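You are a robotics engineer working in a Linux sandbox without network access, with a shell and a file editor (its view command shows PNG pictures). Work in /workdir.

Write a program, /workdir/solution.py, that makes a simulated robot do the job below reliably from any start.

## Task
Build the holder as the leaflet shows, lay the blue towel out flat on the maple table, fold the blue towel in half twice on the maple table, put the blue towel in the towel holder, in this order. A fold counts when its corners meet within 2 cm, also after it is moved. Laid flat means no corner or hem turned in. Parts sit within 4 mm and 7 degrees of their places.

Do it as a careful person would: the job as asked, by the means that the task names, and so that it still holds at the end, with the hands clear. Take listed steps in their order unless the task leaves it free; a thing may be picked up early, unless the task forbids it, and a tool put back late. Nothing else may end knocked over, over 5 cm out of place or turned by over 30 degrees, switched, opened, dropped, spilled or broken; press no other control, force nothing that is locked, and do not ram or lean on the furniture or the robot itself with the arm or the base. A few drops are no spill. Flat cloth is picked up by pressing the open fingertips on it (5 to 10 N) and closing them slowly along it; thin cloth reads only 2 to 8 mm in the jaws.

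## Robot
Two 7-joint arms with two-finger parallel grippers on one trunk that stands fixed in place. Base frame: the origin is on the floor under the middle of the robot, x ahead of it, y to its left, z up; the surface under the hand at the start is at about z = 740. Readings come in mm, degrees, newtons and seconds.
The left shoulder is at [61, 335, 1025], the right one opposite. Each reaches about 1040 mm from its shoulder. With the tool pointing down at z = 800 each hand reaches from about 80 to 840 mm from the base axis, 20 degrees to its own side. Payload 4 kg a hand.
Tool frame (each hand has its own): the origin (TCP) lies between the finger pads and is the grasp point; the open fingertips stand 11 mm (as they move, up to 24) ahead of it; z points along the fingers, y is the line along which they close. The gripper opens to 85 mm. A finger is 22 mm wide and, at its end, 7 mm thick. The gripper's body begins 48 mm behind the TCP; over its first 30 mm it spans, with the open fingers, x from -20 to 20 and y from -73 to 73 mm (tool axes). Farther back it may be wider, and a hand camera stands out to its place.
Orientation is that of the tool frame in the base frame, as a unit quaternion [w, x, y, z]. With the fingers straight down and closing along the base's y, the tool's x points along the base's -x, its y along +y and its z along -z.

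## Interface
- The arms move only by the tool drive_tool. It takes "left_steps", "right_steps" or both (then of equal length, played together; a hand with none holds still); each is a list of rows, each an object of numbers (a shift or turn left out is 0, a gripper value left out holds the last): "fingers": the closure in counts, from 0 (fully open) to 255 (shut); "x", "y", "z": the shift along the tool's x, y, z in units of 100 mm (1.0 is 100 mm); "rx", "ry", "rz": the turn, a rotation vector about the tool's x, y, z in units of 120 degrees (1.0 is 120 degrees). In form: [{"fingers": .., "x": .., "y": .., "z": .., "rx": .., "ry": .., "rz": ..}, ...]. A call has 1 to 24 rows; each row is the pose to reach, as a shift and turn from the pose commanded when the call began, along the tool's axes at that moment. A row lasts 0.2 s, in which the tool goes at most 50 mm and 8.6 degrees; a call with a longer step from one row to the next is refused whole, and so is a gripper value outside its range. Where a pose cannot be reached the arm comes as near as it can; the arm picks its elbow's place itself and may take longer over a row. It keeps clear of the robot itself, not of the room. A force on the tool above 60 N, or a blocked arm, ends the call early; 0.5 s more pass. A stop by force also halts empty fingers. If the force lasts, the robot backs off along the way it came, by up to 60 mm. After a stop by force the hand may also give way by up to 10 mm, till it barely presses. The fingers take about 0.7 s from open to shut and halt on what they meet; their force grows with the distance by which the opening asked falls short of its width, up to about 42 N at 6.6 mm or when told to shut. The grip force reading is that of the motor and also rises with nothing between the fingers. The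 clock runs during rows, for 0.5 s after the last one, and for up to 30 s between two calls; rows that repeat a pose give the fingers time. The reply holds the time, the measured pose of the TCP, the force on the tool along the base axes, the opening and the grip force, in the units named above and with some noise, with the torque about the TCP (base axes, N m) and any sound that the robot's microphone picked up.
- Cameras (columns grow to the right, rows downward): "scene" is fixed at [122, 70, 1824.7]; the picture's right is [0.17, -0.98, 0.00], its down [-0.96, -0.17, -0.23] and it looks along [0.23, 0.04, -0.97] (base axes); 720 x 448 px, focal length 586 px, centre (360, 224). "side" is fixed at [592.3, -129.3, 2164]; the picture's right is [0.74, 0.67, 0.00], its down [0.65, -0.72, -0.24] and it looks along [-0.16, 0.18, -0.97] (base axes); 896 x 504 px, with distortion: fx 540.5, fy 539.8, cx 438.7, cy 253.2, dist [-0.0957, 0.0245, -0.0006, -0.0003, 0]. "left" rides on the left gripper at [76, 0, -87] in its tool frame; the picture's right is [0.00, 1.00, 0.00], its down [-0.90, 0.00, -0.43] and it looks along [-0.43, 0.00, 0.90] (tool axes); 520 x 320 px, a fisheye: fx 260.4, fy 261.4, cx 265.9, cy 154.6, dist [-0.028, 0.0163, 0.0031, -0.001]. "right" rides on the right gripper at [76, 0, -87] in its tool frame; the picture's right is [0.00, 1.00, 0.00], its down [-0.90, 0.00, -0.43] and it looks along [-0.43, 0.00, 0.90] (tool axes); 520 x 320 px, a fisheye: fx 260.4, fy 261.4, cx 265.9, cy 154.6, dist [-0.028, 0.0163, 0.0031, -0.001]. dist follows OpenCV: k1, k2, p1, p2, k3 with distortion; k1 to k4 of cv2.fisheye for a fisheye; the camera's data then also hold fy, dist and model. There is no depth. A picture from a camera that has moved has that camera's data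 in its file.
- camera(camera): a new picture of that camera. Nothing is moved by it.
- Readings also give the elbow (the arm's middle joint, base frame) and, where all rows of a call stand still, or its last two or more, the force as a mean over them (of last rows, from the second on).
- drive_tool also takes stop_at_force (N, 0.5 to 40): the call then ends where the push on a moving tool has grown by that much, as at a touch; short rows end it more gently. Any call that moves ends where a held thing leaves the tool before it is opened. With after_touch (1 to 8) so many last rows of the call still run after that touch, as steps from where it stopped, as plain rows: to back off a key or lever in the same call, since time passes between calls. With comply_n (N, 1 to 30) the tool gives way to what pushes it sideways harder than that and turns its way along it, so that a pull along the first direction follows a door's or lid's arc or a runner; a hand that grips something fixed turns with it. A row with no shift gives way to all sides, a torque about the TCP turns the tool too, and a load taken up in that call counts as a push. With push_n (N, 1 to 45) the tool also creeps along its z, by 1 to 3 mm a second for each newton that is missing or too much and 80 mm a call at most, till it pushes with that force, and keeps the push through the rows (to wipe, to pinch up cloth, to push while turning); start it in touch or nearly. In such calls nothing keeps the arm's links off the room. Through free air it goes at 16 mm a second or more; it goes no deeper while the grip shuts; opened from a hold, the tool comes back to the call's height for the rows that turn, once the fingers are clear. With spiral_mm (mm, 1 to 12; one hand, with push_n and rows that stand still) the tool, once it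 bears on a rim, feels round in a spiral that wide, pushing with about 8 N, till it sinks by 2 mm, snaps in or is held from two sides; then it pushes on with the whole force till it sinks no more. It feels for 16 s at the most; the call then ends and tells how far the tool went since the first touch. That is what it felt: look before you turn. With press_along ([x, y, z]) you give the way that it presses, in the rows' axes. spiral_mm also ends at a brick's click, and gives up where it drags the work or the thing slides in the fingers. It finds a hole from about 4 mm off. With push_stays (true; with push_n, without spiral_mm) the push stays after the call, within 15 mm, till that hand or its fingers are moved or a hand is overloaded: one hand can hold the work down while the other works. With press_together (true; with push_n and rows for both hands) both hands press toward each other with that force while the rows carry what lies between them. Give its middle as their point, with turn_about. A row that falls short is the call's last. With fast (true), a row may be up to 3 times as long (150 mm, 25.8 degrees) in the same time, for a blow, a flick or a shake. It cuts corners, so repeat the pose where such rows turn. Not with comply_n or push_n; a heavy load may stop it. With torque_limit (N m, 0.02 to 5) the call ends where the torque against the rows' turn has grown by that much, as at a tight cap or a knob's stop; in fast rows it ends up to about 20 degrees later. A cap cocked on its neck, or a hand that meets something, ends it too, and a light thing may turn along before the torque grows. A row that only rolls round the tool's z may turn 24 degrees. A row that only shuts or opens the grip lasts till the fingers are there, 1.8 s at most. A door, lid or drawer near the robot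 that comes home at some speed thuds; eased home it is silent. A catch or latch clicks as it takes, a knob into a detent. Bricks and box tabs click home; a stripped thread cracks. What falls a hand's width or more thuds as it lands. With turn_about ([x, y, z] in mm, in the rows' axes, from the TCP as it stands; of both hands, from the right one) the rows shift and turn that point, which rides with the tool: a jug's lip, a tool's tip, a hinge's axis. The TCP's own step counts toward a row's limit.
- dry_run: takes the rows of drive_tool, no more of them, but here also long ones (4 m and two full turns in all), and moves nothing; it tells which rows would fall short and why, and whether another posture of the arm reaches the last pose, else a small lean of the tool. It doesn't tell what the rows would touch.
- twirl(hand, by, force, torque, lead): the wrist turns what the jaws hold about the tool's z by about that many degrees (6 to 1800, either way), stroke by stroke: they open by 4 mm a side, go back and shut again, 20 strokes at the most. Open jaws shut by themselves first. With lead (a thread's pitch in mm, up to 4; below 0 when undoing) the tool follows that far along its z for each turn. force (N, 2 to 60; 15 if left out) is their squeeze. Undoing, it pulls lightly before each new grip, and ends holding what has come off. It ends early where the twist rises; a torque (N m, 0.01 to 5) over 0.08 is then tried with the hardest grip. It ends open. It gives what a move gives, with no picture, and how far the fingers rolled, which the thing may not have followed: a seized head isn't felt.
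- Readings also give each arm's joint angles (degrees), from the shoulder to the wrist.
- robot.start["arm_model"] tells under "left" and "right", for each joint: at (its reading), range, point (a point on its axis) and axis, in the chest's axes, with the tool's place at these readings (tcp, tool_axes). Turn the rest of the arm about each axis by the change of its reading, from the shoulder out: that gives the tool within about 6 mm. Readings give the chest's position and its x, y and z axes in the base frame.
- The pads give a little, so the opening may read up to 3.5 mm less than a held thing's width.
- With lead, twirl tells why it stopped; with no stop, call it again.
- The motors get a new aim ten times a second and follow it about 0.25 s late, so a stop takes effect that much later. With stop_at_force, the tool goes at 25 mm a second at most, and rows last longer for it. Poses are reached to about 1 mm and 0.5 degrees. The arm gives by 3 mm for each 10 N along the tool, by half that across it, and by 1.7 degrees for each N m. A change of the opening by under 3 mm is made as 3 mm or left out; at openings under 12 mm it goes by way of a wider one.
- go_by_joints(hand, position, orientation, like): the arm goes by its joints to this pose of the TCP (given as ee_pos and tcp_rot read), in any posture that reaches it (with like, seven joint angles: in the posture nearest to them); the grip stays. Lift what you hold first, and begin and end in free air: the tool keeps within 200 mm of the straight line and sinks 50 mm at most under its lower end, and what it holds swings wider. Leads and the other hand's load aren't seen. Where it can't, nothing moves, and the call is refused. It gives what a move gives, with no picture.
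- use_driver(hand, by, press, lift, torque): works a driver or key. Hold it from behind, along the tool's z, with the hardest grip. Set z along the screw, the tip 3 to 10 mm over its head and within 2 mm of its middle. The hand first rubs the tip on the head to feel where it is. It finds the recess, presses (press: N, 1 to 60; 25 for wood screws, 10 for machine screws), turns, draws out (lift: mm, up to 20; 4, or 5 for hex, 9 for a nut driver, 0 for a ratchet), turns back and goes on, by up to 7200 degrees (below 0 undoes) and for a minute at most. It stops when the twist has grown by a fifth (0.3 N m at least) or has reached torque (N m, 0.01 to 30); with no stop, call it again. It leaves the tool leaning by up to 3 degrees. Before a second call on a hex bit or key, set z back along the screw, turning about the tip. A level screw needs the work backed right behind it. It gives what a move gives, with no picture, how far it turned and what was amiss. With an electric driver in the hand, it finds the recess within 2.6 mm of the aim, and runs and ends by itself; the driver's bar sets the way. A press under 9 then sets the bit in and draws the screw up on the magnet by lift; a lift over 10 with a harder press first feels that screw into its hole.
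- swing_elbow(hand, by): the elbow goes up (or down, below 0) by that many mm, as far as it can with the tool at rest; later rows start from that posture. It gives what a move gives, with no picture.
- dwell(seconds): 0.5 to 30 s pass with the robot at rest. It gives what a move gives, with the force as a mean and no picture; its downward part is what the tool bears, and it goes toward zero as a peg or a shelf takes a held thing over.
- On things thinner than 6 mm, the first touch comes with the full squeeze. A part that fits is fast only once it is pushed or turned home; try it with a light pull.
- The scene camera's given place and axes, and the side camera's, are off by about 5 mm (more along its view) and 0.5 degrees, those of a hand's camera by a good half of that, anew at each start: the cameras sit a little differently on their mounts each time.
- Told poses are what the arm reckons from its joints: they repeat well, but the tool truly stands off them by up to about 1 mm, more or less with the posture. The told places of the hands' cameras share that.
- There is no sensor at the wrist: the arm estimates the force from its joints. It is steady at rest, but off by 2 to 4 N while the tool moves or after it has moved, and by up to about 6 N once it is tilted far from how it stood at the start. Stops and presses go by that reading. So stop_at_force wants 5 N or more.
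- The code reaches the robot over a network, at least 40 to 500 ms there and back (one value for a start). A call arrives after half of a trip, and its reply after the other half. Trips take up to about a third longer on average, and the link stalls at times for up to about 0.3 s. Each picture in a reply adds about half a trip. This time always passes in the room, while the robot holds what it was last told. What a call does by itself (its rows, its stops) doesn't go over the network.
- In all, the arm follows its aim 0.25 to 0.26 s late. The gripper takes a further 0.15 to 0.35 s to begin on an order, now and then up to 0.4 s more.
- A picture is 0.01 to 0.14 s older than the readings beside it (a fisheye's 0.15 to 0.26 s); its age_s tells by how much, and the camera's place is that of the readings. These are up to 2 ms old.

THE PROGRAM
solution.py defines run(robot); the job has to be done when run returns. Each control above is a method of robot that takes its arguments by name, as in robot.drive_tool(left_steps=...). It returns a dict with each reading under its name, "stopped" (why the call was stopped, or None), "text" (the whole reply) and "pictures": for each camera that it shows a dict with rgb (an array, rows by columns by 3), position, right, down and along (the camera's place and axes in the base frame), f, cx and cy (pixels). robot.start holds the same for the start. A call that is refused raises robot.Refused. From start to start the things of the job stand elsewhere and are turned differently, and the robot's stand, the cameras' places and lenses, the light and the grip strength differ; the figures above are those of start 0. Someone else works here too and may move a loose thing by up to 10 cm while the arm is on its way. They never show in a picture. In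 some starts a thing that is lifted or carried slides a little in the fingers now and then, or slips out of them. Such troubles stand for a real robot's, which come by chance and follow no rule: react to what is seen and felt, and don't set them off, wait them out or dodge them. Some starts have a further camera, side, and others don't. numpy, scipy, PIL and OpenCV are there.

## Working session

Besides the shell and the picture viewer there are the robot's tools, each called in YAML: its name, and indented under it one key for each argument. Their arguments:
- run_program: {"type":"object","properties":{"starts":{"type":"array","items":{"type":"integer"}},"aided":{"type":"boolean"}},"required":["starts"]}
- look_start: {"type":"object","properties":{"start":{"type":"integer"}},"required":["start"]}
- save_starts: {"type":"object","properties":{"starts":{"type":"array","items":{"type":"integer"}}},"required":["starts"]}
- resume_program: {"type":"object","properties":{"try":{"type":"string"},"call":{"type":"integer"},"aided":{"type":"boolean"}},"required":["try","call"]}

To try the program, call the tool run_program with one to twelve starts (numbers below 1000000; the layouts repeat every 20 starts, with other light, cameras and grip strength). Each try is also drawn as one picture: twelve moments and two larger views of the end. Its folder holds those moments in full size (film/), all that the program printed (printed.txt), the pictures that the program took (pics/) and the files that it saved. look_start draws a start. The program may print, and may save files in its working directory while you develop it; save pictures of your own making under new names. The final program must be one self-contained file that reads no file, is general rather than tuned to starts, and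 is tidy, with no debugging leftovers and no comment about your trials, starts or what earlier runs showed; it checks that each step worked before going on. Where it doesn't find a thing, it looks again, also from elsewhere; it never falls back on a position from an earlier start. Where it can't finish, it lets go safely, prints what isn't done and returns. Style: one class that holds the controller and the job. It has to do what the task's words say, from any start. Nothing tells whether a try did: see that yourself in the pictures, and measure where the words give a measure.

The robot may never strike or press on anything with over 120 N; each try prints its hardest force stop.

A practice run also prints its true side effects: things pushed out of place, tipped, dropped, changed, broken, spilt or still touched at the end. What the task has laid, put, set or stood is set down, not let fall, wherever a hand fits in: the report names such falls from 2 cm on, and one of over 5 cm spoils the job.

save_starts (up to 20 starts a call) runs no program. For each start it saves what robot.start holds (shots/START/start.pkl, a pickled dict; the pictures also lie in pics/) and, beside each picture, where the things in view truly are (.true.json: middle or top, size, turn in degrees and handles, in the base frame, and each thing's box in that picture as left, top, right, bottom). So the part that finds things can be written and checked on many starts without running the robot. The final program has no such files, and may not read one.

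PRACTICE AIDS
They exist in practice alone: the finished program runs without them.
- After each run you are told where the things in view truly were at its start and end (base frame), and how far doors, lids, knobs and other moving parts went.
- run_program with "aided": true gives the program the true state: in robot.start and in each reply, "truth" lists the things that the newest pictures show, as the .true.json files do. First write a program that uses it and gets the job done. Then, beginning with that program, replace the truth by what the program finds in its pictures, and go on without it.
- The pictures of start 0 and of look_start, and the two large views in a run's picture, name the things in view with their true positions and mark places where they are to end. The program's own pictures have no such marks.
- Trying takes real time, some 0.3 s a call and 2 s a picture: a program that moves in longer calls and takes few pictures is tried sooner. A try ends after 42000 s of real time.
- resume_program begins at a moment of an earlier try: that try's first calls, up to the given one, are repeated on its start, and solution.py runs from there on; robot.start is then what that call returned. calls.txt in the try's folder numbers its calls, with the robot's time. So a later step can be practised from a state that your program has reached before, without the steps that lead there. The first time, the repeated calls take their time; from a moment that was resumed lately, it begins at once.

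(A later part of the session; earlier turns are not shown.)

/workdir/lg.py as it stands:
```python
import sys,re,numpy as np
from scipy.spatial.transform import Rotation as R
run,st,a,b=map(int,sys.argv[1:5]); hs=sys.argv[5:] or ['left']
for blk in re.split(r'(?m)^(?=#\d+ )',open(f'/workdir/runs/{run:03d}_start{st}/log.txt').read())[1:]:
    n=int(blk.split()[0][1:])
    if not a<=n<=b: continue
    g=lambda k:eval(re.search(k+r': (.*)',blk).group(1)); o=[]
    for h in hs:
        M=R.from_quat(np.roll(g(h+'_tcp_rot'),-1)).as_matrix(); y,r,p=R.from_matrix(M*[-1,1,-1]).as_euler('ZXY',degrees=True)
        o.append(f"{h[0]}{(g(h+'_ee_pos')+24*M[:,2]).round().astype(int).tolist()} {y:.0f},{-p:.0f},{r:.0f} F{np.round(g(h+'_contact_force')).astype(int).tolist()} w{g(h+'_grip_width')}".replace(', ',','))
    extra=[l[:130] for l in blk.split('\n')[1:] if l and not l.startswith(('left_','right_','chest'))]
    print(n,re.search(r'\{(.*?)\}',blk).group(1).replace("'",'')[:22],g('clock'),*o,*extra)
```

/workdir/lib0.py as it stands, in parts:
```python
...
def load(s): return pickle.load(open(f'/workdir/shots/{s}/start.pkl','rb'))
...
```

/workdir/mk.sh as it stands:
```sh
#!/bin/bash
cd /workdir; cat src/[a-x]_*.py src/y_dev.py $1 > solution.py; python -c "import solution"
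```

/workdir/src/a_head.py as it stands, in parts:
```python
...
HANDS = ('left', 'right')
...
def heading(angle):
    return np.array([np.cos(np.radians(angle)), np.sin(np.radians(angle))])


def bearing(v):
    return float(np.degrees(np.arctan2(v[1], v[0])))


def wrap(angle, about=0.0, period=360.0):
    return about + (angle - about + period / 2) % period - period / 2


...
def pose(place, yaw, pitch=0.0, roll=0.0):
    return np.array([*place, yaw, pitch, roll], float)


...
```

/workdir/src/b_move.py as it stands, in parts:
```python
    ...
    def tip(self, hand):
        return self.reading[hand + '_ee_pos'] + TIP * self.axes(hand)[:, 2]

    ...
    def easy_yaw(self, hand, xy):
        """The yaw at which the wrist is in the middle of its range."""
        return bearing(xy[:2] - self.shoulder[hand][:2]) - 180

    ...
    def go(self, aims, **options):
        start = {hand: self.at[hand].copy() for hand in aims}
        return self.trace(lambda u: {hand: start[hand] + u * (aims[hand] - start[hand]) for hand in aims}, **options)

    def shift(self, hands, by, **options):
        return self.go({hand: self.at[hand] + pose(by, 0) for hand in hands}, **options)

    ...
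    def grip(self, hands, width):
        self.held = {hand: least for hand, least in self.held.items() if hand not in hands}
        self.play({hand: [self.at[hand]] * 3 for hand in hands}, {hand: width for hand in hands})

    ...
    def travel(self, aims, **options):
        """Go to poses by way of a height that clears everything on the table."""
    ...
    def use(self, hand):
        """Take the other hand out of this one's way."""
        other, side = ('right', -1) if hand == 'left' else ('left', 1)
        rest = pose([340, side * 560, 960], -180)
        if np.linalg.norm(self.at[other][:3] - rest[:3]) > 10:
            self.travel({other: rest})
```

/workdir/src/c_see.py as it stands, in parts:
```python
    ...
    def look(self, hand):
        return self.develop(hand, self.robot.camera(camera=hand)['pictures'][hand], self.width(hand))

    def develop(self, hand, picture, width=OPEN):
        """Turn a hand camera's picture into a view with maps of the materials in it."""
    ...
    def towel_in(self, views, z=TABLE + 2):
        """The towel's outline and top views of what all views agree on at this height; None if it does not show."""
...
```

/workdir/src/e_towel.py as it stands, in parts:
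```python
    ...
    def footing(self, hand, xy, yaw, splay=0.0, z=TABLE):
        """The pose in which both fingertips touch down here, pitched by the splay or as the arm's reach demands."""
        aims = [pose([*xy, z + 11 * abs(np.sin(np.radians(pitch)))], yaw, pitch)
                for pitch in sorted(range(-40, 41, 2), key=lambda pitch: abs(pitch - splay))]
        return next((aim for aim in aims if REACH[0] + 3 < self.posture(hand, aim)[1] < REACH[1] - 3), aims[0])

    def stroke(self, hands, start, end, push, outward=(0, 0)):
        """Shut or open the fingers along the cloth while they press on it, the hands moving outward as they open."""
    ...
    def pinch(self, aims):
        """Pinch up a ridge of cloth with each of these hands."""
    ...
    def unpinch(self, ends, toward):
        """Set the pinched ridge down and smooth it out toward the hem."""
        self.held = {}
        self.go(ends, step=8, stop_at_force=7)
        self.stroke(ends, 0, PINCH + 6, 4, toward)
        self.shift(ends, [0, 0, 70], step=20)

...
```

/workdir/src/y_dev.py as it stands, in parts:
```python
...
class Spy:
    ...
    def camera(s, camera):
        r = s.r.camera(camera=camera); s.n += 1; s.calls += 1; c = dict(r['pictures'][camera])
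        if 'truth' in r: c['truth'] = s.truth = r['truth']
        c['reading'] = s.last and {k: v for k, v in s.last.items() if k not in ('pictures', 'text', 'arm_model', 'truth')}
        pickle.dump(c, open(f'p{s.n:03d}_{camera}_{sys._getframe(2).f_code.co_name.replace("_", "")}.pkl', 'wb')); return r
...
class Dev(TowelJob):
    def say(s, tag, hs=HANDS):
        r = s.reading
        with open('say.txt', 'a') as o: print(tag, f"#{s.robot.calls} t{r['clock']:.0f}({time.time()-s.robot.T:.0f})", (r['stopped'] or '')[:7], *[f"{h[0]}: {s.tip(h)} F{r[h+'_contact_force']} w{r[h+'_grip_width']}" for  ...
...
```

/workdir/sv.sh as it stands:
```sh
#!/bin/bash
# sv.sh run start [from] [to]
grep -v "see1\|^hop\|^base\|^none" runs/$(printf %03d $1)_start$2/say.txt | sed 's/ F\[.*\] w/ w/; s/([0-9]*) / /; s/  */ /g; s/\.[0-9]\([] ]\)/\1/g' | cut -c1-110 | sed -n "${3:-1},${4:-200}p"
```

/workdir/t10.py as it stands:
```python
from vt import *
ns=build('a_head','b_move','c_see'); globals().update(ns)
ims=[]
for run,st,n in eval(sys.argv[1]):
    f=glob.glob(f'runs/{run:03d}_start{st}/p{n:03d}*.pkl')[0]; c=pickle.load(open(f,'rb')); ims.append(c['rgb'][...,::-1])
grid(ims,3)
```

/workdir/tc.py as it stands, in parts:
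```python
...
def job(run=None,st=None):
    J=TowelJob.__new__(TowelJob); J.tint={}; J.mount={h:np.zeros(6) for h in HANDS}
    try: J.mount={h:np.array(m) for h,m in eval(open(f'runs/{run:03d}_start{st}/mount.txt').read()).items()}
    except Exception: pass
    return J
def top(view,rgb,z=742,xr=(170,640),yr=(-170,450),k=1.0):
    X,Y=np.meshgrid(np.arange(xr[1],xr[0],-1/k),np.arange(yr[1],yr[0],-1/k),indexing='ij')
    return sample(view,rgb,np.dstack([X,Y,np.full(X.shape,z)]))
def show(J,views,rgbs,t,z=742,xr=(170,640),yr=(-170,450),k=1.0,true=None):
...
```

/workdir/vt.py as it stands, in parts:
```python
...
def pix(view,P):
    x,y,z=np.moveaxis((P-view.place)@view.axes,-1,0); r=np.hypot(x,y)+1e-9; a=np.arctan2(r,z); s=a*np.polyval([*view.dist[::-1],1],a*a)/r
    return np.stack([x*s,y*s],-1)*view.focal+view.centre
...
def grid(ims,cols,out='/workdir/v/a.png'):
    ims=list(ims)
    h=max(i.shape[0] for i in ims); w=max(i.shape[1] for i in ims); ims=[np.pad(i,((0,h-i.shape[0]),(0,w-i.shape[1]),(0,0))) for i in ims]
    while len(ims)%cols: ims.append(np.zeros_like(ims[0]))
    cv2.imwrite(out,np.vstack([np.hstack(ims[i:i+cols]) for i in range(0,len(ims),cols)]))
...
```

```bash
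cd /workdir; cat > tw.py <<'E'
"""python tw.py run start... : top views of every towel look"""
from tc import *
run=int(sys.argv[1]); ims=[]; k=float(__import__('os').environ.get('K',0.5)); sel=eval(__import__('os').environ.get('S','slice(None)')); rows=[]
for st in sys.argv[2:]:
    J=job(run,int(st)); fs=sorted(glob.glob(f'runs/{run:03d}_start{st}/p*.pkl')); row=[]
    for h in HANDS:
        f=[f for f in fs if h in f][0]; J.develop(h,pickle.load(open(f,'rb')))
    fs=[f for f in fs if 'seetowel' in f or 'dictcomp' in f or 'listcomp' in f]
    for a,b in list(zip(fs[::2],fs[1::2]))[sel]:
        cs=[pickle.load(open(f,'rb')) for f in (a,b)]; vs=[J.develop(h,c) for h,c in zip(HANDS,cs)]; t=J.towel_in(vs)
        T=[x for x in cs[1].get('truth',[]) if x['name']=='blue towel']; y=cs[0]['position'][1]-110
        row.append(show(J,vs,[c['rgb'] for c in cs],t,k=k,yr=(y-290,y+290),xr=(190,630),true=T[0]['own_corners'] if T else None))
    rows.append(row)
n=min(max(map(len,rows)),int(1700/(580*k))); 
grid([im for r in rows for im in r+[np.zeros_like(rows[-1][0])]*(-len(r)%n)],n)
E
./sv.sh 34 1 | grep -v "^lay\|^pinched" | cut -c1-150; tail -3 runs/034_start0/log.txt | cut -c1-400; ls runs/034_start1/*.pkl | tail -5; python tw.py 34 1 22 35 13 8
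```

```text
SEE p13 stray 39 sides [159. 242. 107. 221.] mid [383. 167.] | open 0.27 top 811 L 96 171 S 103 196 D 272 68 [
[468. 142.] 1.00 m23 l-150 s120 [458. 48.] 0.68 m23 l168 s78 #27 t47 
SEE p14 stray 33 sides [125. 334. 173. 197.] mid [392. 217.] | open 0 top 815 L 302 216 S 98 125 D 312 225 [[4
gap 366 #45 t96 l: [ 400 341 1019] w2.8
SEE p16 stray 18 sides [375. 182. 375. 278.] mid [424. 162.] | open 0.81 top 763 L 387 372 S 123 271 D 420 422
[556. 354.] 1.00 m23 l-90 s180 [536. -28.] 0.56 m23 l84 s174 #57 t116 
gap 366 #65 t139 l: [ 400 343 1019] w1.9
SEE p18 stray 20 sides [258. 379. 282. 394.] mid [427. 164.] | open 0.97 top 756 L 389 377 S 236 274 D 472 448
[288. 358.] 1.00 m13 l-90 s-0 [558. -16.] 0.54 m13 l96 s-174 #77 t159 
gap 366 #85 t184 l: [ 399 342 1020. ] w2.8
SEE p20 stray 59 sides [444. 284. 132. 224.] mid [390. 173.] | open 0.52 top 779 L 384 354 S 200 265 D 418 207
[510. 260.] 1.00 m23 l-120 s150 [310. -62.] 0.77 m23 l54 s144 #97 t203 
gap 366 #105 t227 l: [ 400 342. 1019] w2.8
SEE p22 stray 16 sides [229. 380. 243. 388.] mid [408. 163.] | open 0.84 top 766 L 392 374 S 179 206 D 452 404
FAILED RuntimeError('not flat') #117 t248 l: [ 456. 275 1055] w85.2
left joints allow a turn about the tool's z of: [280.0, 0.0]
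chest position: [-0.0, 0.0, 1024.8]
chest axes: [[1.0, 0.0, 0.0], [0.0, 1.0, 0.0], [0.0, 0.0, 1.0]]
runs/034_start1/p018_right_seetowel.pkl
runs/034_start1/p019_left_seetowel.pkl
runs/034_start1/p020_right_seetowel.pkl
runs/034_start1/p021_left_seetowel.pkl
runs/034_start1/p022_right_seetowel.pkl
```

View /workdir/v/a.png

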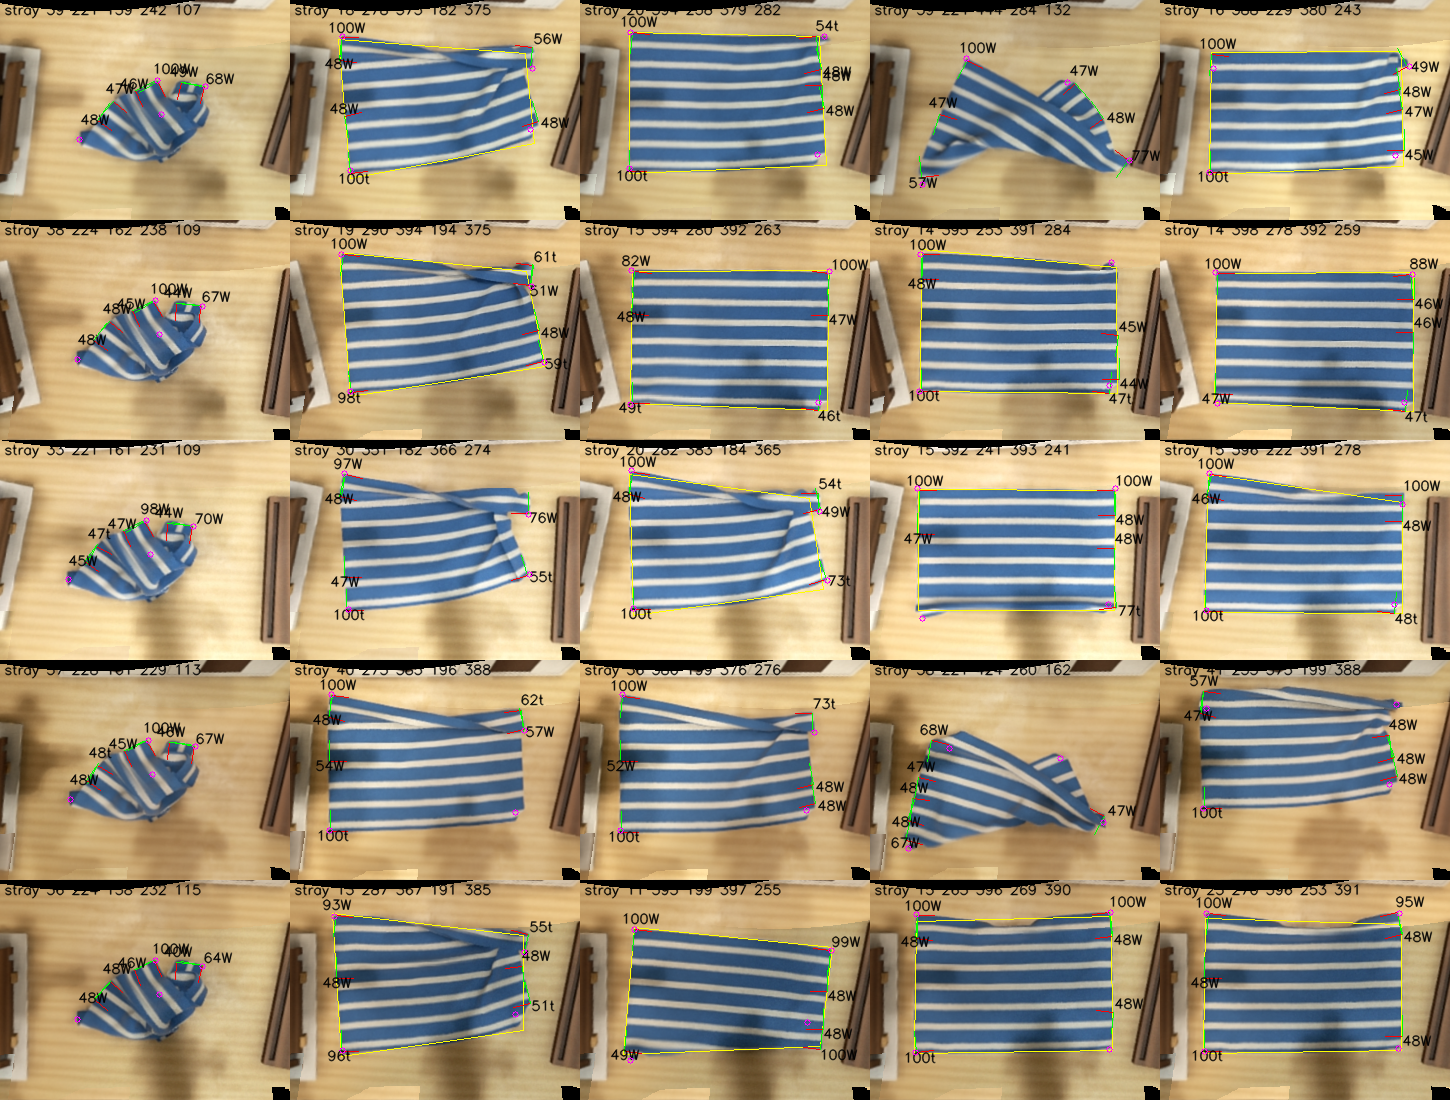

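```bash
cd /workdir && grep -c SLIP runs/034_*/say.txt | tr '\n' ' '; for s in 22 8; do grep -v "^lay\|^pinched\|^gap" runs/034_start$s/say.txt | sed 's/  */ /g; s/stray.*| //; s/#.*//' | tail -8; done; grep -A3 "^#2[0-3]" runs/034_start0/log.txt | grep -i "reach\|short\|stopped" | cut -c1-330 | tail -3; cat > tz.py <<'E'
from tc import *
ims=[]
for run,st,n,xy in eval(sys.argv[1]):
    J=job(run,st); f=glob.glob(f'runs/{run:03d}_start{st}/p{n:03d}*.pkl')[0]; c=pickle.load(open(f,'rb')); v=J.develop(f.split('_')[2],c)
    ims.append(top(v,c['rgb'][...,::-1].copy(),742,(xy[0]-60,xy[0]+60),(xy[1]-60,xy[1]+60),3))
grid(ims,4)
E
python tz.py "[(34,22,18,(280,-30)),(34,22,20,(310,-20)),(34,22,22,(280,-30)),(34,1,18,(320,-10)),(34,22,18,(280,320)),(34,22,20,(550,-20)),(34,1,18,(550,-10)),(34,8,22,(550,110))]"
```

```text
runs/034_start0/say.txt:0 runs/034_start1/say.txt:0 runs/034_start13/say.txt:0 runs/034_start22/say.txt:0 runs/034_start35/say.txt:0 runs/034_start8/say.txt:0 SEE p16 open 0.85 top 769 L 386 393 S 154 275 D 420 459 [[499,-31,2],[347,-56,1],[288,332,13],[562,350,1]] 
[286. 330.] 0.98 m13.5 l-84 s6 [348. -54.] 0.59 m13.5 l102 s12 
SEE p18 open 1.0 top 753 L 397 376 S 262 268 D 479 457 [[528,-49,1],[267,-27,1],[261,349,1],[529,348,1]] 
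[528. 342.] 0.82 m23.5 l-96 s174 [524. -48.] 1.00 m23.5 l84 s174 
SEE p20 open 0.96 top 760 L 381 380 S 246 275 D 462 460 [[546,-30,1],[300,-27,1],[288,353,3],[563,351,1]] 
[288. 350.] 1.00 m13.5 l-90 s-0 [284. -26.] 0.47 m13.5 l84 s-6 
SEE p22 open 0.98 top 752 L 393 375 S 256 263 D 467 460 [[521,-54,1],[265,-39,1],[264,336,1],[527,339,1]] 
FAILED RuntimeError('not flat') 
SEE p16 open 0.83 top 766 L 387 355 S 125 271 D 415 412 [[487,-69,3],[363,-51,1],[289,296,15],[559,311,1]] 
[288. 298.] 0.96 m13.5 l-90 s-0 [384. -80.] 0.51 m13.5 l102 s12 
SEE p18 open 0.82 top 760 L 396 363 S 151 261 D 458 393 [[490,-101,1],[347,-54,9],[271,301,1],[532,293,1]] 
[532. 292.] 1.00 m23.5 l-96 s174 [ 490. -100.] 0.99 m23.5 l84 s174 
SEE p20 open 0.97 top 758 L 388 388 S 274 274 D 480 470 [[566,-79,1],[292,-76,1],[287,312,7],[561,309,1]] 
[560. 308.] 1.00 m23.5 l-90 s180 [566. -76.] 1.00 m23.5 l96 s-174 
SEE p22 open 0.96 top 760 L 385 388 S 271 276 D 477 470 [[564,-76,1],[293,-75,1],[288,313,8],[564,309,1]] 
FAILED RuntimeError('not flat') 
```

View /workdir/v/a.png

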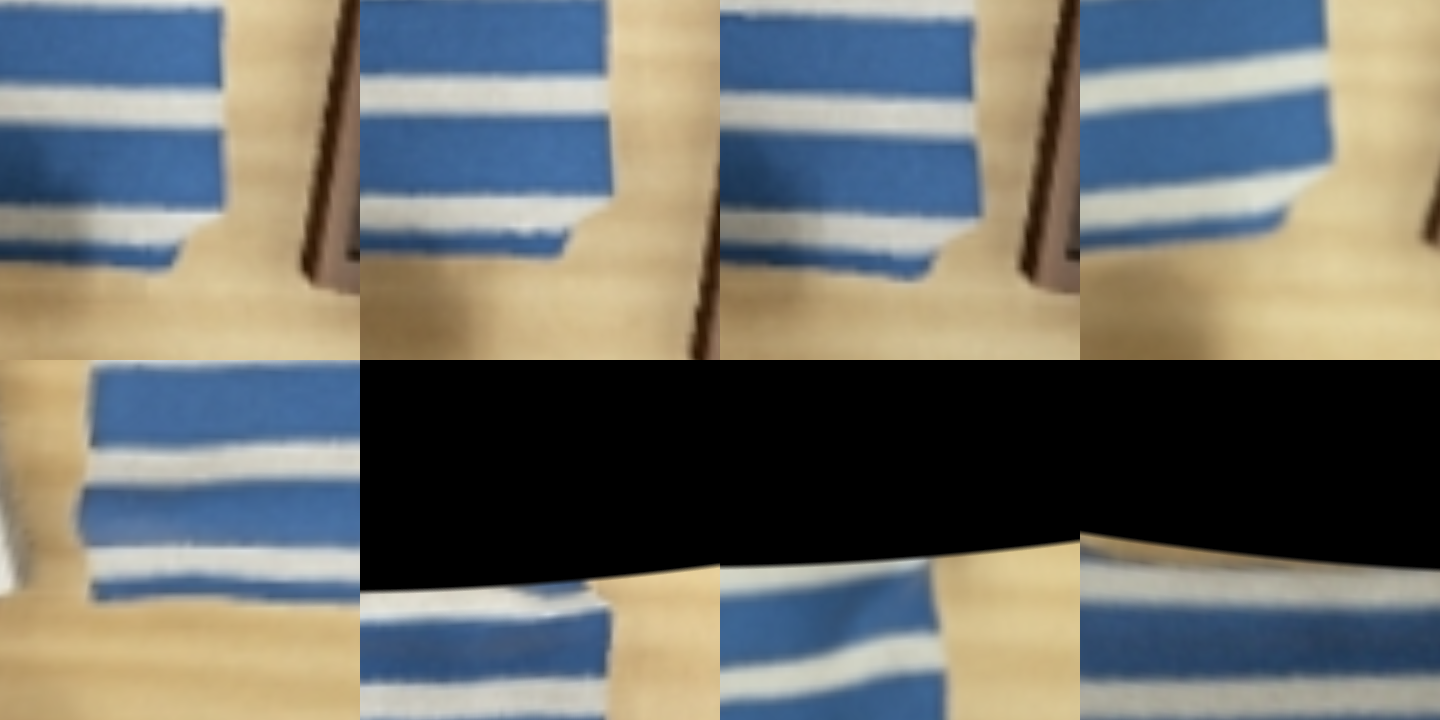

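```bash
cd /workdir && cat > tk.py <<'E'
"""python tk.py run corner start... : close-ups of one true corner in every look"""
from tc import *
run=int(sys.argv[1]); k=int(sys.argv[2]); rows=[]
for st in sys.argv[3:]:
    J=job(run,int(st)); fs=sorted(glob.glob(f'runs/{run:03d}_start{st}/p*seetowel.pkl')); row=[]
    for a,b in list(zip(fs[::2],fs[1::2]))[1:]:
        cs=[pickle.load(open(f,'rb')) for f in (a,b)]; vs=[J.develop(h,c) for h,c in zip(HANDS,cs)]
        P=[x for x in cs[1]['truth'] if x['name']=='blue towel'][0]['own_corners'][k]; i=int(P[0]>470)^1
        im=top(vs[i],cs[i]['rgb'][...,::-1].copy(),742,(P[0]-50,P[0]+50),(P[1]-50,P[1]+50),2); cv2.circle(im,(100,100),3,(255,0,255),1); cv2.putText(im,f'{st} z{P[2]-740:.0f}',(3,14),0,0.5,(0,0,0),1); row.append(im)
    rows.append(row)
n=max(map(len,rows)); n=n if n>4 else 2*n
grid([im for r in rows for im in r+[np.zeros_like(rows[0][0])]*(max(map(len,rows))-len(r))],n)
E
python tk.py 34 1 1 22 35 13 8; python lg.py 34 0 19 23 | cut -c1-420
```

```text
19  37.6 l[343,-138,901] -168,-27,0 F[0,1,1] w85.1 left joints allow a turn about the tool's z of: [300.0, -90.0]
21  39.6 l[358,-276,900] -167,-34,0 F[-2,-1,1] w85.1 left hand out of reach, approached as far as the arm can: row 4 (row 4: the arm would meet the other arm; short by 23.0 mm and 1.0 left joints allow a turn about the tool's z of: [280.0, 0.0]
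22  40.5 l[358,-276,900] -167,-34,0 F[-2,0,1] w85.1 left hand out of reach, approached as far as the arm can: row 1 (row 1: the arm would meet the other arm; short by 23.0 mm and 1.0 left joints allow a turn about the tool's z of: [280.0, 0.0]
23  41.3 l[358,-276,900] -167,-34,0 F[-2,0,1] w85.1 left hand out of reach, approached as far as the arm can: row 1 (row 1: the arm would meet the other arm; short by 23.0 mm and 1.0 left joints allow a turn about the tool's z of: [280.0, 0.0]
```

View /workdir/v/a.png

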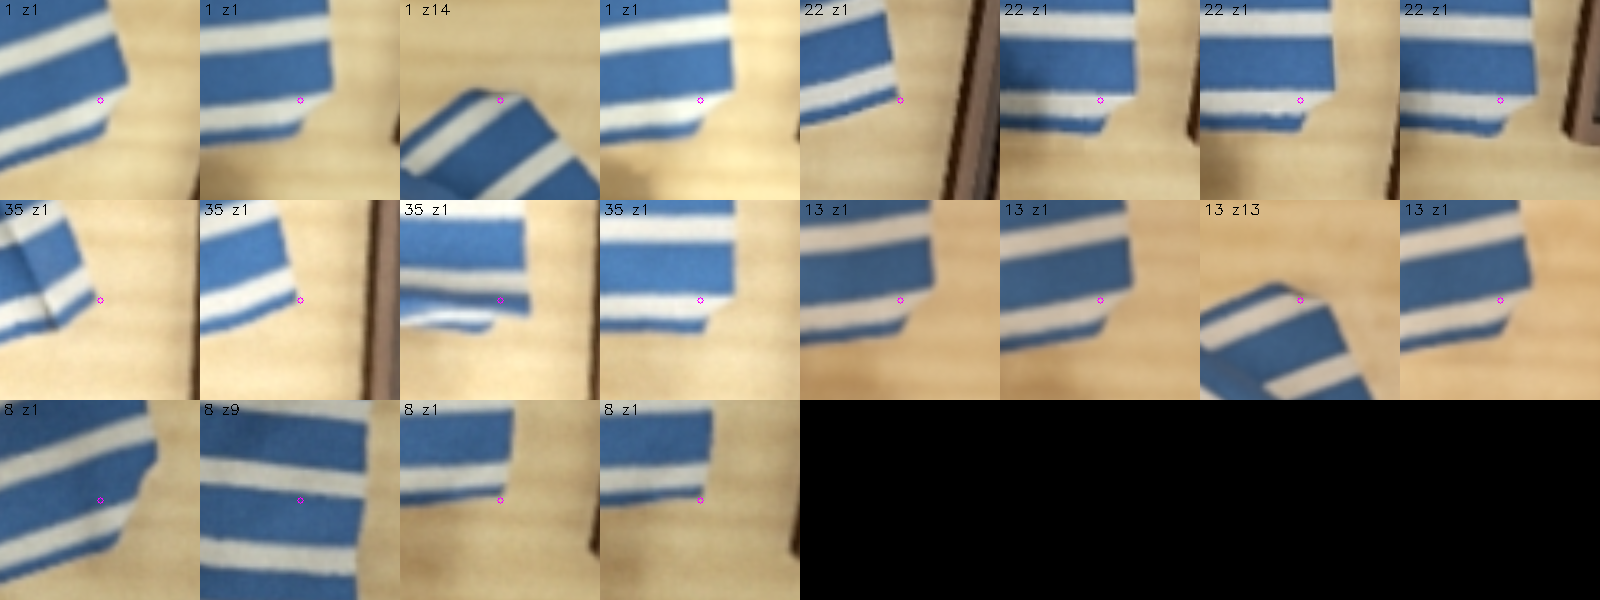

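```bash
cd /workdir && grep "SEE p16" runs/034_start1/say.txt | cut -c1-220; sed -n 55,58p runs/034_start1/calls.txt | cut -c1-120; cat >> src/y_dev.py <<'E'
    def cn(s, tag='', cam='scene'):
        r = s.robot.r.camera(camera=cam); T = [t for t in r['truth'] if t['name'] == 'blue towel']
        if not T: s.say(tag + ' unseen', []); return None
        C = np.array(T[0]['own_corners']); d = lambda i, j: round(float(np.linalg.norm(C[i] - C[j])))
        s.say(f"{tag} open {T[0]['lies_open']} top {T[0]['top_z']:.0f} L {d(0,3)} {d(1,2)} S {d(0,1)} {d(2,3)} D {d(0,2)} {d(1,3)} {(C - [0,0,740]).astype(int).tolist()}".replace(', ', ','), []); return C
    def load(s, run, st): s.mount = {h: np.array(m) for h, m in MOUNTS[run, st].items()}
E
cat > e24.py <<E
MOUNTS={(34,1):$(cat runs/034_start1/mount.txt)}
def run(robot):
    J = Dev(Spy(robot)); J.load(34,1); h='right'
    J.use(h)
    for s0,w,end in ((27.4,22,6),(27.4,30,0),(33,40,0)):
        C=J.cn('before'); P=C[1,:2]; b=heading(bearing(C[2,:2]-P)-45+4)
        if np.linalg.norm(C[1]-C[2])>385: break
        xy=P+(s0-24.5)*b; aim=J.footing(h,xy,wrap(bearing(b)+90,J.easy_yaw(h,xy),180))
        J.travel({h:aim+pose([0,0,45],0)},widths={h:w},hold=2); J.look(h)
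        J.go({h:aim},step=8,stop_at_force=9); J.stroke([h],w,end,7); J.say('shut',[h]); J.look(h); J.cn('shut')
        J.grip([h],w); J.shift([h],[0,0,45],step=15); J.grip([h],60); J.look(h)
    J.cn('end')
E
./mk.sh e24.py
```

```text
SEE p16 stray 18 sides [375. 182. 375. 278.] mid [424. 162.] | open 0.81 top 763 L 387 372 S 123 271 D 420 422 [[495,-29,1],[372,-25,1],[289,337,15],[559,353,1]] #57 t116(521) 
55 115.9 s drive_tool
56 116.0 s camera
57 116.1 s camera
58 119.4 s drive_tool
```

resume_program:
  try: "034_start1"
  call: 57
  aided: true

```text
start 1: the program ran to its end; ended at 174 s after 43 calls; force stops 0; side effects: none; picture: runs/035_start1/film.png
truly, at the start (base frame, mm): towel holder middle [401.0, -213.0, 749.0], turned -108.0 degrees; side slat middle [402.0, 501.0, 782.0], turned -97.0 degrees; side slat middle [397.0, 461.0, 782.0], turned -97.0 degrees; cross slat middle [392.0, 422.0, 786.0], turned -97.0 degrees; blue towel middle [382.0, 136.0, 761.0], its own corners [[458.0, 46.0, 741.0], [402.0, 133.0, 741.0], [352.0, 297.0, 741.0], [470.0, 141.0, 741.0]], 27% lying open; maple table top [585.0, 120.0, 740.0], turned -90.0 degrees; towel holder top [384.0, -208.0, 759.0], turned -108.0 degrees; slat board middle [397.0, 461.0, 754.0], turned -97.0 degrees; towel holder leaflet middle [716.0, 137.0, 873.0], turned -93.0 degrees
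truly, at the end (base frame, mm): towel holder middle [401.0, -213.0, 749.0], turned -108.0 degrees; side slat middle [402.0, 501.0, 782.0], turned -97.0 degrees; side slat middle [397.0, 461.0, 782.0], turned -97.0 degrees; cross slat middle [392.0, 422.0, 786.0], turned -97.0 degrees; blue towel middle [436.0, 148.0, 743.0], its own corners [[490.0, -32.0, 744.0], [374.0, -17.0, 741.0], [282.0, 323.0, 755.0], [553.0, 352.0, 741.0]], 83% lying open; maple table top [585.0, 120.0, 740.0], turned -90.0 degrees; towel holder top [384.0, -208.0, 759.0], turned -108.0 degrees; slat board middle [397.0, 461.0, 754.0], turned -97.0 degrees; towel holder leaflet middle [716.0, 137.0, 873.0], turned -93.0 degrees
```

```bash
cd /workdir; cut -c1-170 runs/035_start1/say.txt; python - <<'E'
from vt import *
ims=[]
for f in sorted(glob.glob('runs/035_start1/p*.pkl')):
    im=pickle.load(open(f,'rb'))['rgb'][...,::-1]; ims.append(cv2.resize(im[80:260,170:350],None,fx=2,fy=2,interpolation=cv2.INTER_CUBIC))
grid(ims,3)
E
```

```text
before open 0.81 top 763 L 387 372 S 123 271 D 420 422 [[495,-29,1],[372,-25,1],[289,337,15],[559,353,1]] #1 t119(6) 
shut #7 t130(47)  r: [372.5 -21.3 741.1] F[0.9, -2.0, 7.1] w5.9
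shut open 0.82 top 764 L 389 369 S 118 271 D 420 418 [[493,-30,5],[375,-22,1],[289,337,15],[559,353,1]] #8 t130(51) 
before open 0.81 top 764 L 389 368 S 119 271 D 420 417 [[493,-30,5],[374,-21,1],[289,337,15],[559,353,1]] #12 t136(71) 
shut #19 t147(110)  r: [376.3 -15.9 741. ] F[1.7, -0.6, 8.6] w2.5
shut open 0.81 top 765 L 389 362 S 116 274 D 416 414 [[491,-29,9],[376,-17,0],[286,333,14],[559,354,1]] #20 t147(114) 
before open 0.82 top 765 L 389 363 S 120 273 D 416 418 [[491,-29,8],[372,-20,1],[287,333,15],[559,354,1]] #24 t152(135) 
shut #31 t168(204)  r: [377.6 -11.2 740.9] F[1.8, -1.0, 7.2] w4.0
shut open 0.82 top 763 L 389 348 S 115 274 D 412 403 [[490,-32,3],[377,-11,1],[281,323,15],[553,352,1]] #32 t168(208) 
end open 0.83 top 763 L 389 353 S 117 273 D 412 410 [[490,-32,4],[374,-17,1],[282,323,15],[553,352,1]] #36 t174(229) 
```

View /workdir/v/a.png

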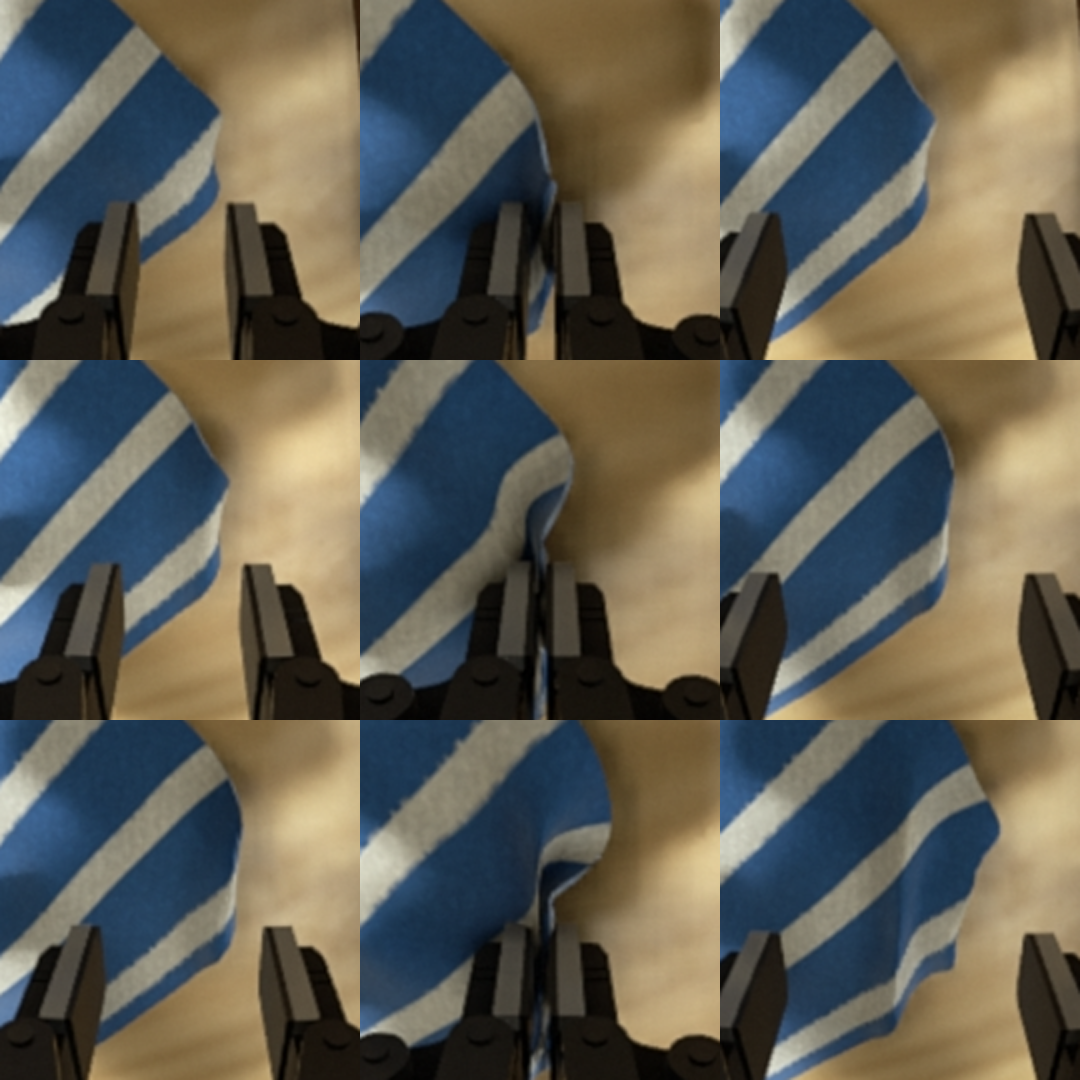

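```bash
cd /workdir && grep -n " 15[12]\.[0-9] s" runs/035_start1/calls.txt; cat > e25.py <<E
MOUNTS={(34,1):$(cat runs/034_start1/mount.txt)}
def run(robot):
    J = Dev(Spy(robot)); J.load(34,1); h='right'
    C=J.cn('before'); P=C[1,:2]; b=heading(bearing(C[2,:2]-P)-45+4)
    xy=P+60*b; aim=J.footing(h,xy,wrap(bearing(b)+90,J.easy_yaw(h,xy),180))
    J.pinch({h:aim}); J.cn('up50'); J.shift([h],[0,0,50],step=15,hold=3); J.cn('up100')
    J.shift([h],[*(-30*b),0]); J.shift([h],[*(50*b),-85],step=12); J.cn('down'); J.unpinch({h:aim+pose([*(30*b),0],0)},0*b); J.grip([h],70)
    J.go({h:aim+pose([*(-50*b),70],0)},hold=2); J.look(h); J.cn('end')
E
./mk.sh e25.py
```

```text
84:84 152.1 s drive_tool
85:85 152.2 s camera
86:86 152.4 s camera
```

resume_program:
  try: "035_start1"
  call: 84
  aided: true

```text
start 1: the program ran to its end; ended at 184 s after 22 calls; force stops 0; side effects: none; picture: runs/036_start1/film.png
truly, at the start (base frame, mm): towel holder middle [401.0, -213.0, 749.0], turned -108.0 degrees; side slat middle [402.0, 501.0, 782.0], turned -97.0 degrees; side slat middle [397.0, 461.0, 782.0], turned -97.0 degrees; cross slat middle [392.0, 422.0, 786.0], turned -97.0 degrees; blue towel middle [382.0, 136.0, 761.0], its own corners [[458.0, 46.0, 741.0], [402.0, 133.0, 741.0], [352.0, 297.0, 741.0], [470.0, 141.0, 741.0]], 27% lying open; maple table top [585.0, 120.0, 740.0], turned -90.0 degrees; towel holder top [384.0, -208.0, 759.0], turned -108.0 degrees; slat board middle [397.0, 461.0, 754.0], turned -97.0 degrees; towel holder leaflet middle [716.0, 137.0, 873.0], turned -93.0 degrees
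truly, at the end (base frame, mm): towel holder middle [401.0, -213.0, 749.0], turned -108.0 degrees; side slat middle [402.0, 501.0, 782.0], turned -97.0 degrees; side slat middle [397.0, 461.0, 782.0], turned -97.0 degrees; cross slat middle [392.0, 422.0, 786.0], turned -97.0 degrees; blue towel middle [412.0, 88.0, 745.0], its own corners [[509.0, -109.0, 741.0], [386.0, 12.0, 748.0], [249.0, 237.0, 756.0], [514.0, 275.0, 741.0]], 70% lying open; maple table top [585.0, 120.0, 740.0], turned -90.0 degrees; towel holder top [384.0, -208.0, 759.0], turned -108.0 degrees; slat board middle [397.0, 461.0, 754.0], turned -97.0 degrees; towel holder leaflet middle [716.0, 137.0, 873.0], turned -93.0 degrees
```

```bash
cd /workdir; cut -c1-170 runs/036_start1/say.txt; python t10.py "[(36,1,1)]"
```

```text
before open 0.82 top 765 L 389 363 S 120 273 D 416 418 [[491,-29,8],[372,-20,1],[287,333,15],[559,354,1]] #0 t152(1) 
pinched #7 t166(32)  l: [340.4 558.4 959.1] F[-0.3, -0.3, -1.5] w85.2 r: [399.4  32.4 788.3] F[0.9, -1.2, 1.0] w1.9
up50 open 0.76 top 810 L 379 312 S 106 273 D 394 364 [[468,-34,25],[377,15,1],[277,310,15],[548,336,1]] #7 t166(34) 
up100 open 0.75 top 860 L 388 275 S 166 272 D 432 304 [[519,-69,1],[407,47,42],[267,282,15],[536,319,1]] #8 t169(42) 
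down open 0.68 top 781 L 387 258 S 170 272 D 427 288 [[503,-98,1],[392,31,7],[252,247,15],[520,289,1]] #10 t172(56) 
end open 0.7 top 769 L 384 264 S 173 268 D 433 293 [[509,-109,1],[386,12,8],[249,237,16],[514,275,1]] #17 t183(91) 
```

View /workdir/v/a.png

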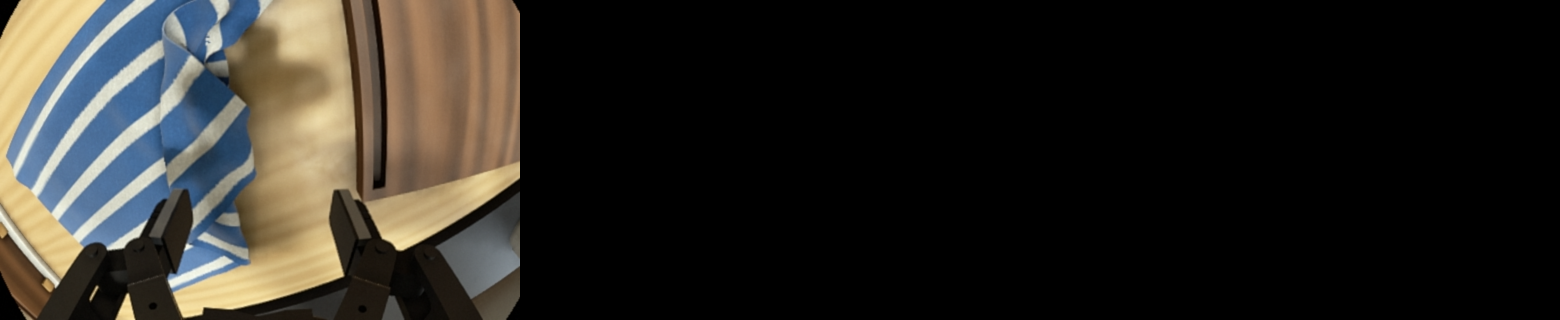

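```bash
cd /workdir && python - <<'E'
from tc import *
J=job(34,1); c=pickle.load(open(glob.glob('runs/036_start1/p001*')[0],'rb')); v=J.develop('right',c)
T=[x for x in c['truth'] if x['name']=='blue towel'][0]; P=pix(v,np.array(T['own_corners']))
im=cv2.resize(c['rgb'][...,::-1],None,fx=3,fy=3,interpolation=cv2.INTER_CUBIC)
for i,p in enumerate(P): cv2.circle(im,tuple((p*3).astype(int)),5,(255,0,255),2); cv2.putText(im,str(i),tuple((p*3+8).astype(int)),0,0.7,(0,0,255),2)
cv2.imwrite('v/a.png',im[:900,300:1000])
E
```

```text
(no output)
```

View /workdir/v/a.png

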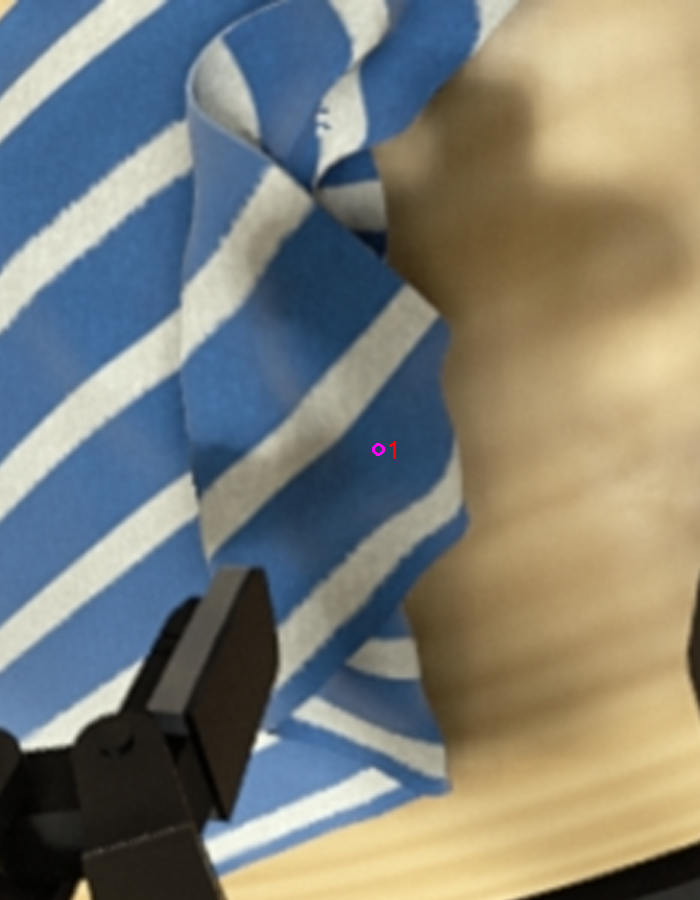

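```bash
cd /workdir && cat > e25.py <<E
MOUNTS={(34,1):$(cat runs/034_start1/mount.txt)}
def run(robot):
    J = Dev(Spy(robot)); J.load(34,1); h='right'; J.use(h)
    C=J.cn('before'); P=C[1,:2]; b=heading(bearing(C[2,:2]-P)-45+4)
    xy=P+60*b; aim=J.footing(h,xy,wrap(bearing(b)+90,J.easy_yaw(h,xy),180))
    J.pinch({h:aim}); J.cn('up50'); J.shift([h],[0,0,50],step=15,hold=3); C=J.cn('up100'); print(np.linalg.norm(C[1]-J.tip(h)))
E
./mk.sh e25.py
```

```text
(no output)
```

resume_program:
  try: "034_start1"
  call: 57
  aided: true

```text
start 1: the program ran to its end; ended at 133 s after 11 calls; force stops 0; side effects: dish towel is still touched; picture: runs/037_start1/film.png
truly, at the start (base frame, mm): towel holder middle [401.0, -213.0, 749.0], turned -108.0 degrees; side slat middle [402.0, 501.0, 782.0], turned -97.0 degrees; side slat middle [397.0, 461.0, 782.0], turned -97.0 degrees; cross slat middle [392.0, 422.0, 786.0], turned -97.0 degrees; blue towel middle [382.0, 136.0, 761.0], its own corners [[458.0, 46.0, 741.0], [402.0, 133.0, 741.0], [352.0, 297.0, 741.0], [470.0, 141.0, 741.0]], 27% lying open; maple table top [585.0, 120.0, 740.0], turned -90.0 degrees; towel holder top [384.0, -208.0, 759.0], turned -108.0 degrees; slat board middle [397.0, 461.0, 754.0], turned -97.0 degrees; towel holder leaflet middle [716.0, 137.0, 873.0], turned -93.0 degrees
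truly, at the end (base frame, mm): towel holder middle [401.0, -213.0, 749.0], turned -108.0 degrees; side slat middle [402.0, 501.0, 782.0], turned -97.0 degrees; side slat middle [397.0, 461.0, 782.0], turned -97.0 degrees; cross slat middle [392.0, 422.0, 786.0], turned -97.0 degrees; blue towel middle [432.0, 136.0, 764.0], its own corners [[544.0, -60.0, 741.0], [401.0, 23.0, 777.0], [276.0, 303.0, 754.0], [546.0, 332.0, 741.0]], 79% lying open; maple table top [585.0, 120.0, 740.0], turned -90.0 degrees; towel holder top [384.0, -208.0, 759.0], turned -108.0 degrees; slat board middle [397.0, 461.0, 754.0], turned -97.0 degrees; towel holder leaflet middle [716.0, 137.0, 873.0], turned -93.0 degrees
62.49303661518527
```

```bash
cd /workdir && cat runs/037_start1/say.txt | cut -c1-150; cat > e25.py <<E
MOUNTS={(34,1):$(cat runs/034_start1/mount.txt)}
def run(robot):
    J = Dev(Spy(robot)); h='right'; J.held={}
    a=J.at[h].copy(); J.go({h:a+pose([0,0,0],0,0,-50)},step=15,hold=2); J.look(h); J.cn('roll')
    J.go({h:a+pose([0,0,0],0,0,50)},step=15,hold=2); J.look(h); J.cn('roll')
    J.go({h:a+pose([0,0,0],0,0,0)},step=15,hold=2); J.look(h); J.cn('roll')
E
./mk.sh e25.py; tail -2 runs/037_start1/calls.txt
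```

```text
before open 0.81 top 763 L 387 372 S 123 271 D 420 422 [[495,-29,1],[372,-25,1],[289,337,15],[559,353,1]] #1 t119(5) 
pinched #7 t131(54)  l: [340.4 558.8 959.6] F[0.2, -0.6, -0.3] w85.2 r: [398.9  28.  787.5] F[3.2, -1.2, 0.4] w1.9
up50 open 0.78 top 800 L 388 339 S 107 273 D 406 393 [[480,-28,10],[378,2,1],[284,327,14],[556,352,1]] #7 t131(55) 
up100 open 0.79 top 852 L 392 307 S 169 272 D 451 343 [[544,-60,1],[401,23,37],[276,303,14],[546,332,1]] #8 t133(68) 
67 133.1 s drive_tool
68 133.2 s camera
```

resume_program:
  try: "037_start1"
  call: 68
  aided: true

```text
start 1: the program ran to its end; ended at 143 s after 9 calls; force stops 0; side effects: dish towel is still touched; picture: runs/038_start1/film.png
truly, at the start (base frame, mm): towel holder middle [401.0, -213.0, 749.0], turned -108.0 degrees; side slat middle [402.0, 501.0, 782.0], turned -97.0 degrees; side slat middle [397.0, 461.0, 782.0], turned -97.0 degrees; cross slat middle [392.0, 422.0, 786.0], turned -97.0 degrees; blue towel middle [382.0, 136.0, 761.0], its own corners [[458.0, 46.0, 741.0], [402.0, 133.0, 741.0], [352.0, 297.0, 741.0], [470.0, 141.0, 741.0]], 27% lying open; maple table top [585.0, 120.0, 740.0], turned -90.0 degrees; towel holder top [384.0, -208.0, 759.0], turned -108.0 degrees; slat board middle [397.0, 461.0, 754.0], turned -97.0 degrees; towel holder leaflet middle [716.0, 137.0, 873.0], turned -93.0 degrees
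truly, at the end (base frame, mm): towel holder middle [401.0, -213.0, 749.0], turned -108.0 degrees; side slat middle [402.0, 501.0, 782.0], turned -97.0 degrees; side slat middle [397.0, 461.0, 782.0], turned -97.0 degrees; cross slat middle [392.0, 422.0, 786.0], turned -97.0 degrees; blue towel middle [433.0, 135.0, 761.0], its own corners [[541.0, -61.0, 741.0], [400.0, 25.0, 772.0], [275.0, 299.0, 754.0], [545.0, 332.0, 741.0]], 77% lying open; maple table top [585.0, 120.0, 740.0], turned -90.0 degrees; towel holder top [384.0, -208.0, 759.0], turned -108.0 degrees; slat board middle [397.0, 461.0, 754.0], turned -97.0 degrees; towel holder leaflet middle [716.0, 137.0, 873.0], turned -93.0 degrees
```

```bash
cd /workdir && python - <<'E'
from tc import *
J=job(34,1); ims=[]
for f in sorted(glob.glob('runs/038_start1/p*.pkl')):
    c=pickle.load(open(f,'rb')); v=J.develop('right',c)
    T=[x for x in c['truth'] if x['name']=='blue towel'][0]; P=pix(v,np.array(T['own_corners']))
    im=cv2.resize(c['rgb'][...,::-1],None,fx=3,fy=3,interpolation=cv2.INTER_CUBIC)
    for i,p in enumerate(P): cv2.circle(im,tuple((p*3).astype(int)),5,(255,0,255),2)
    ims.append(im[150:750,530:1060])
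grid(ims,3)
E
```

```text
(no output)
```

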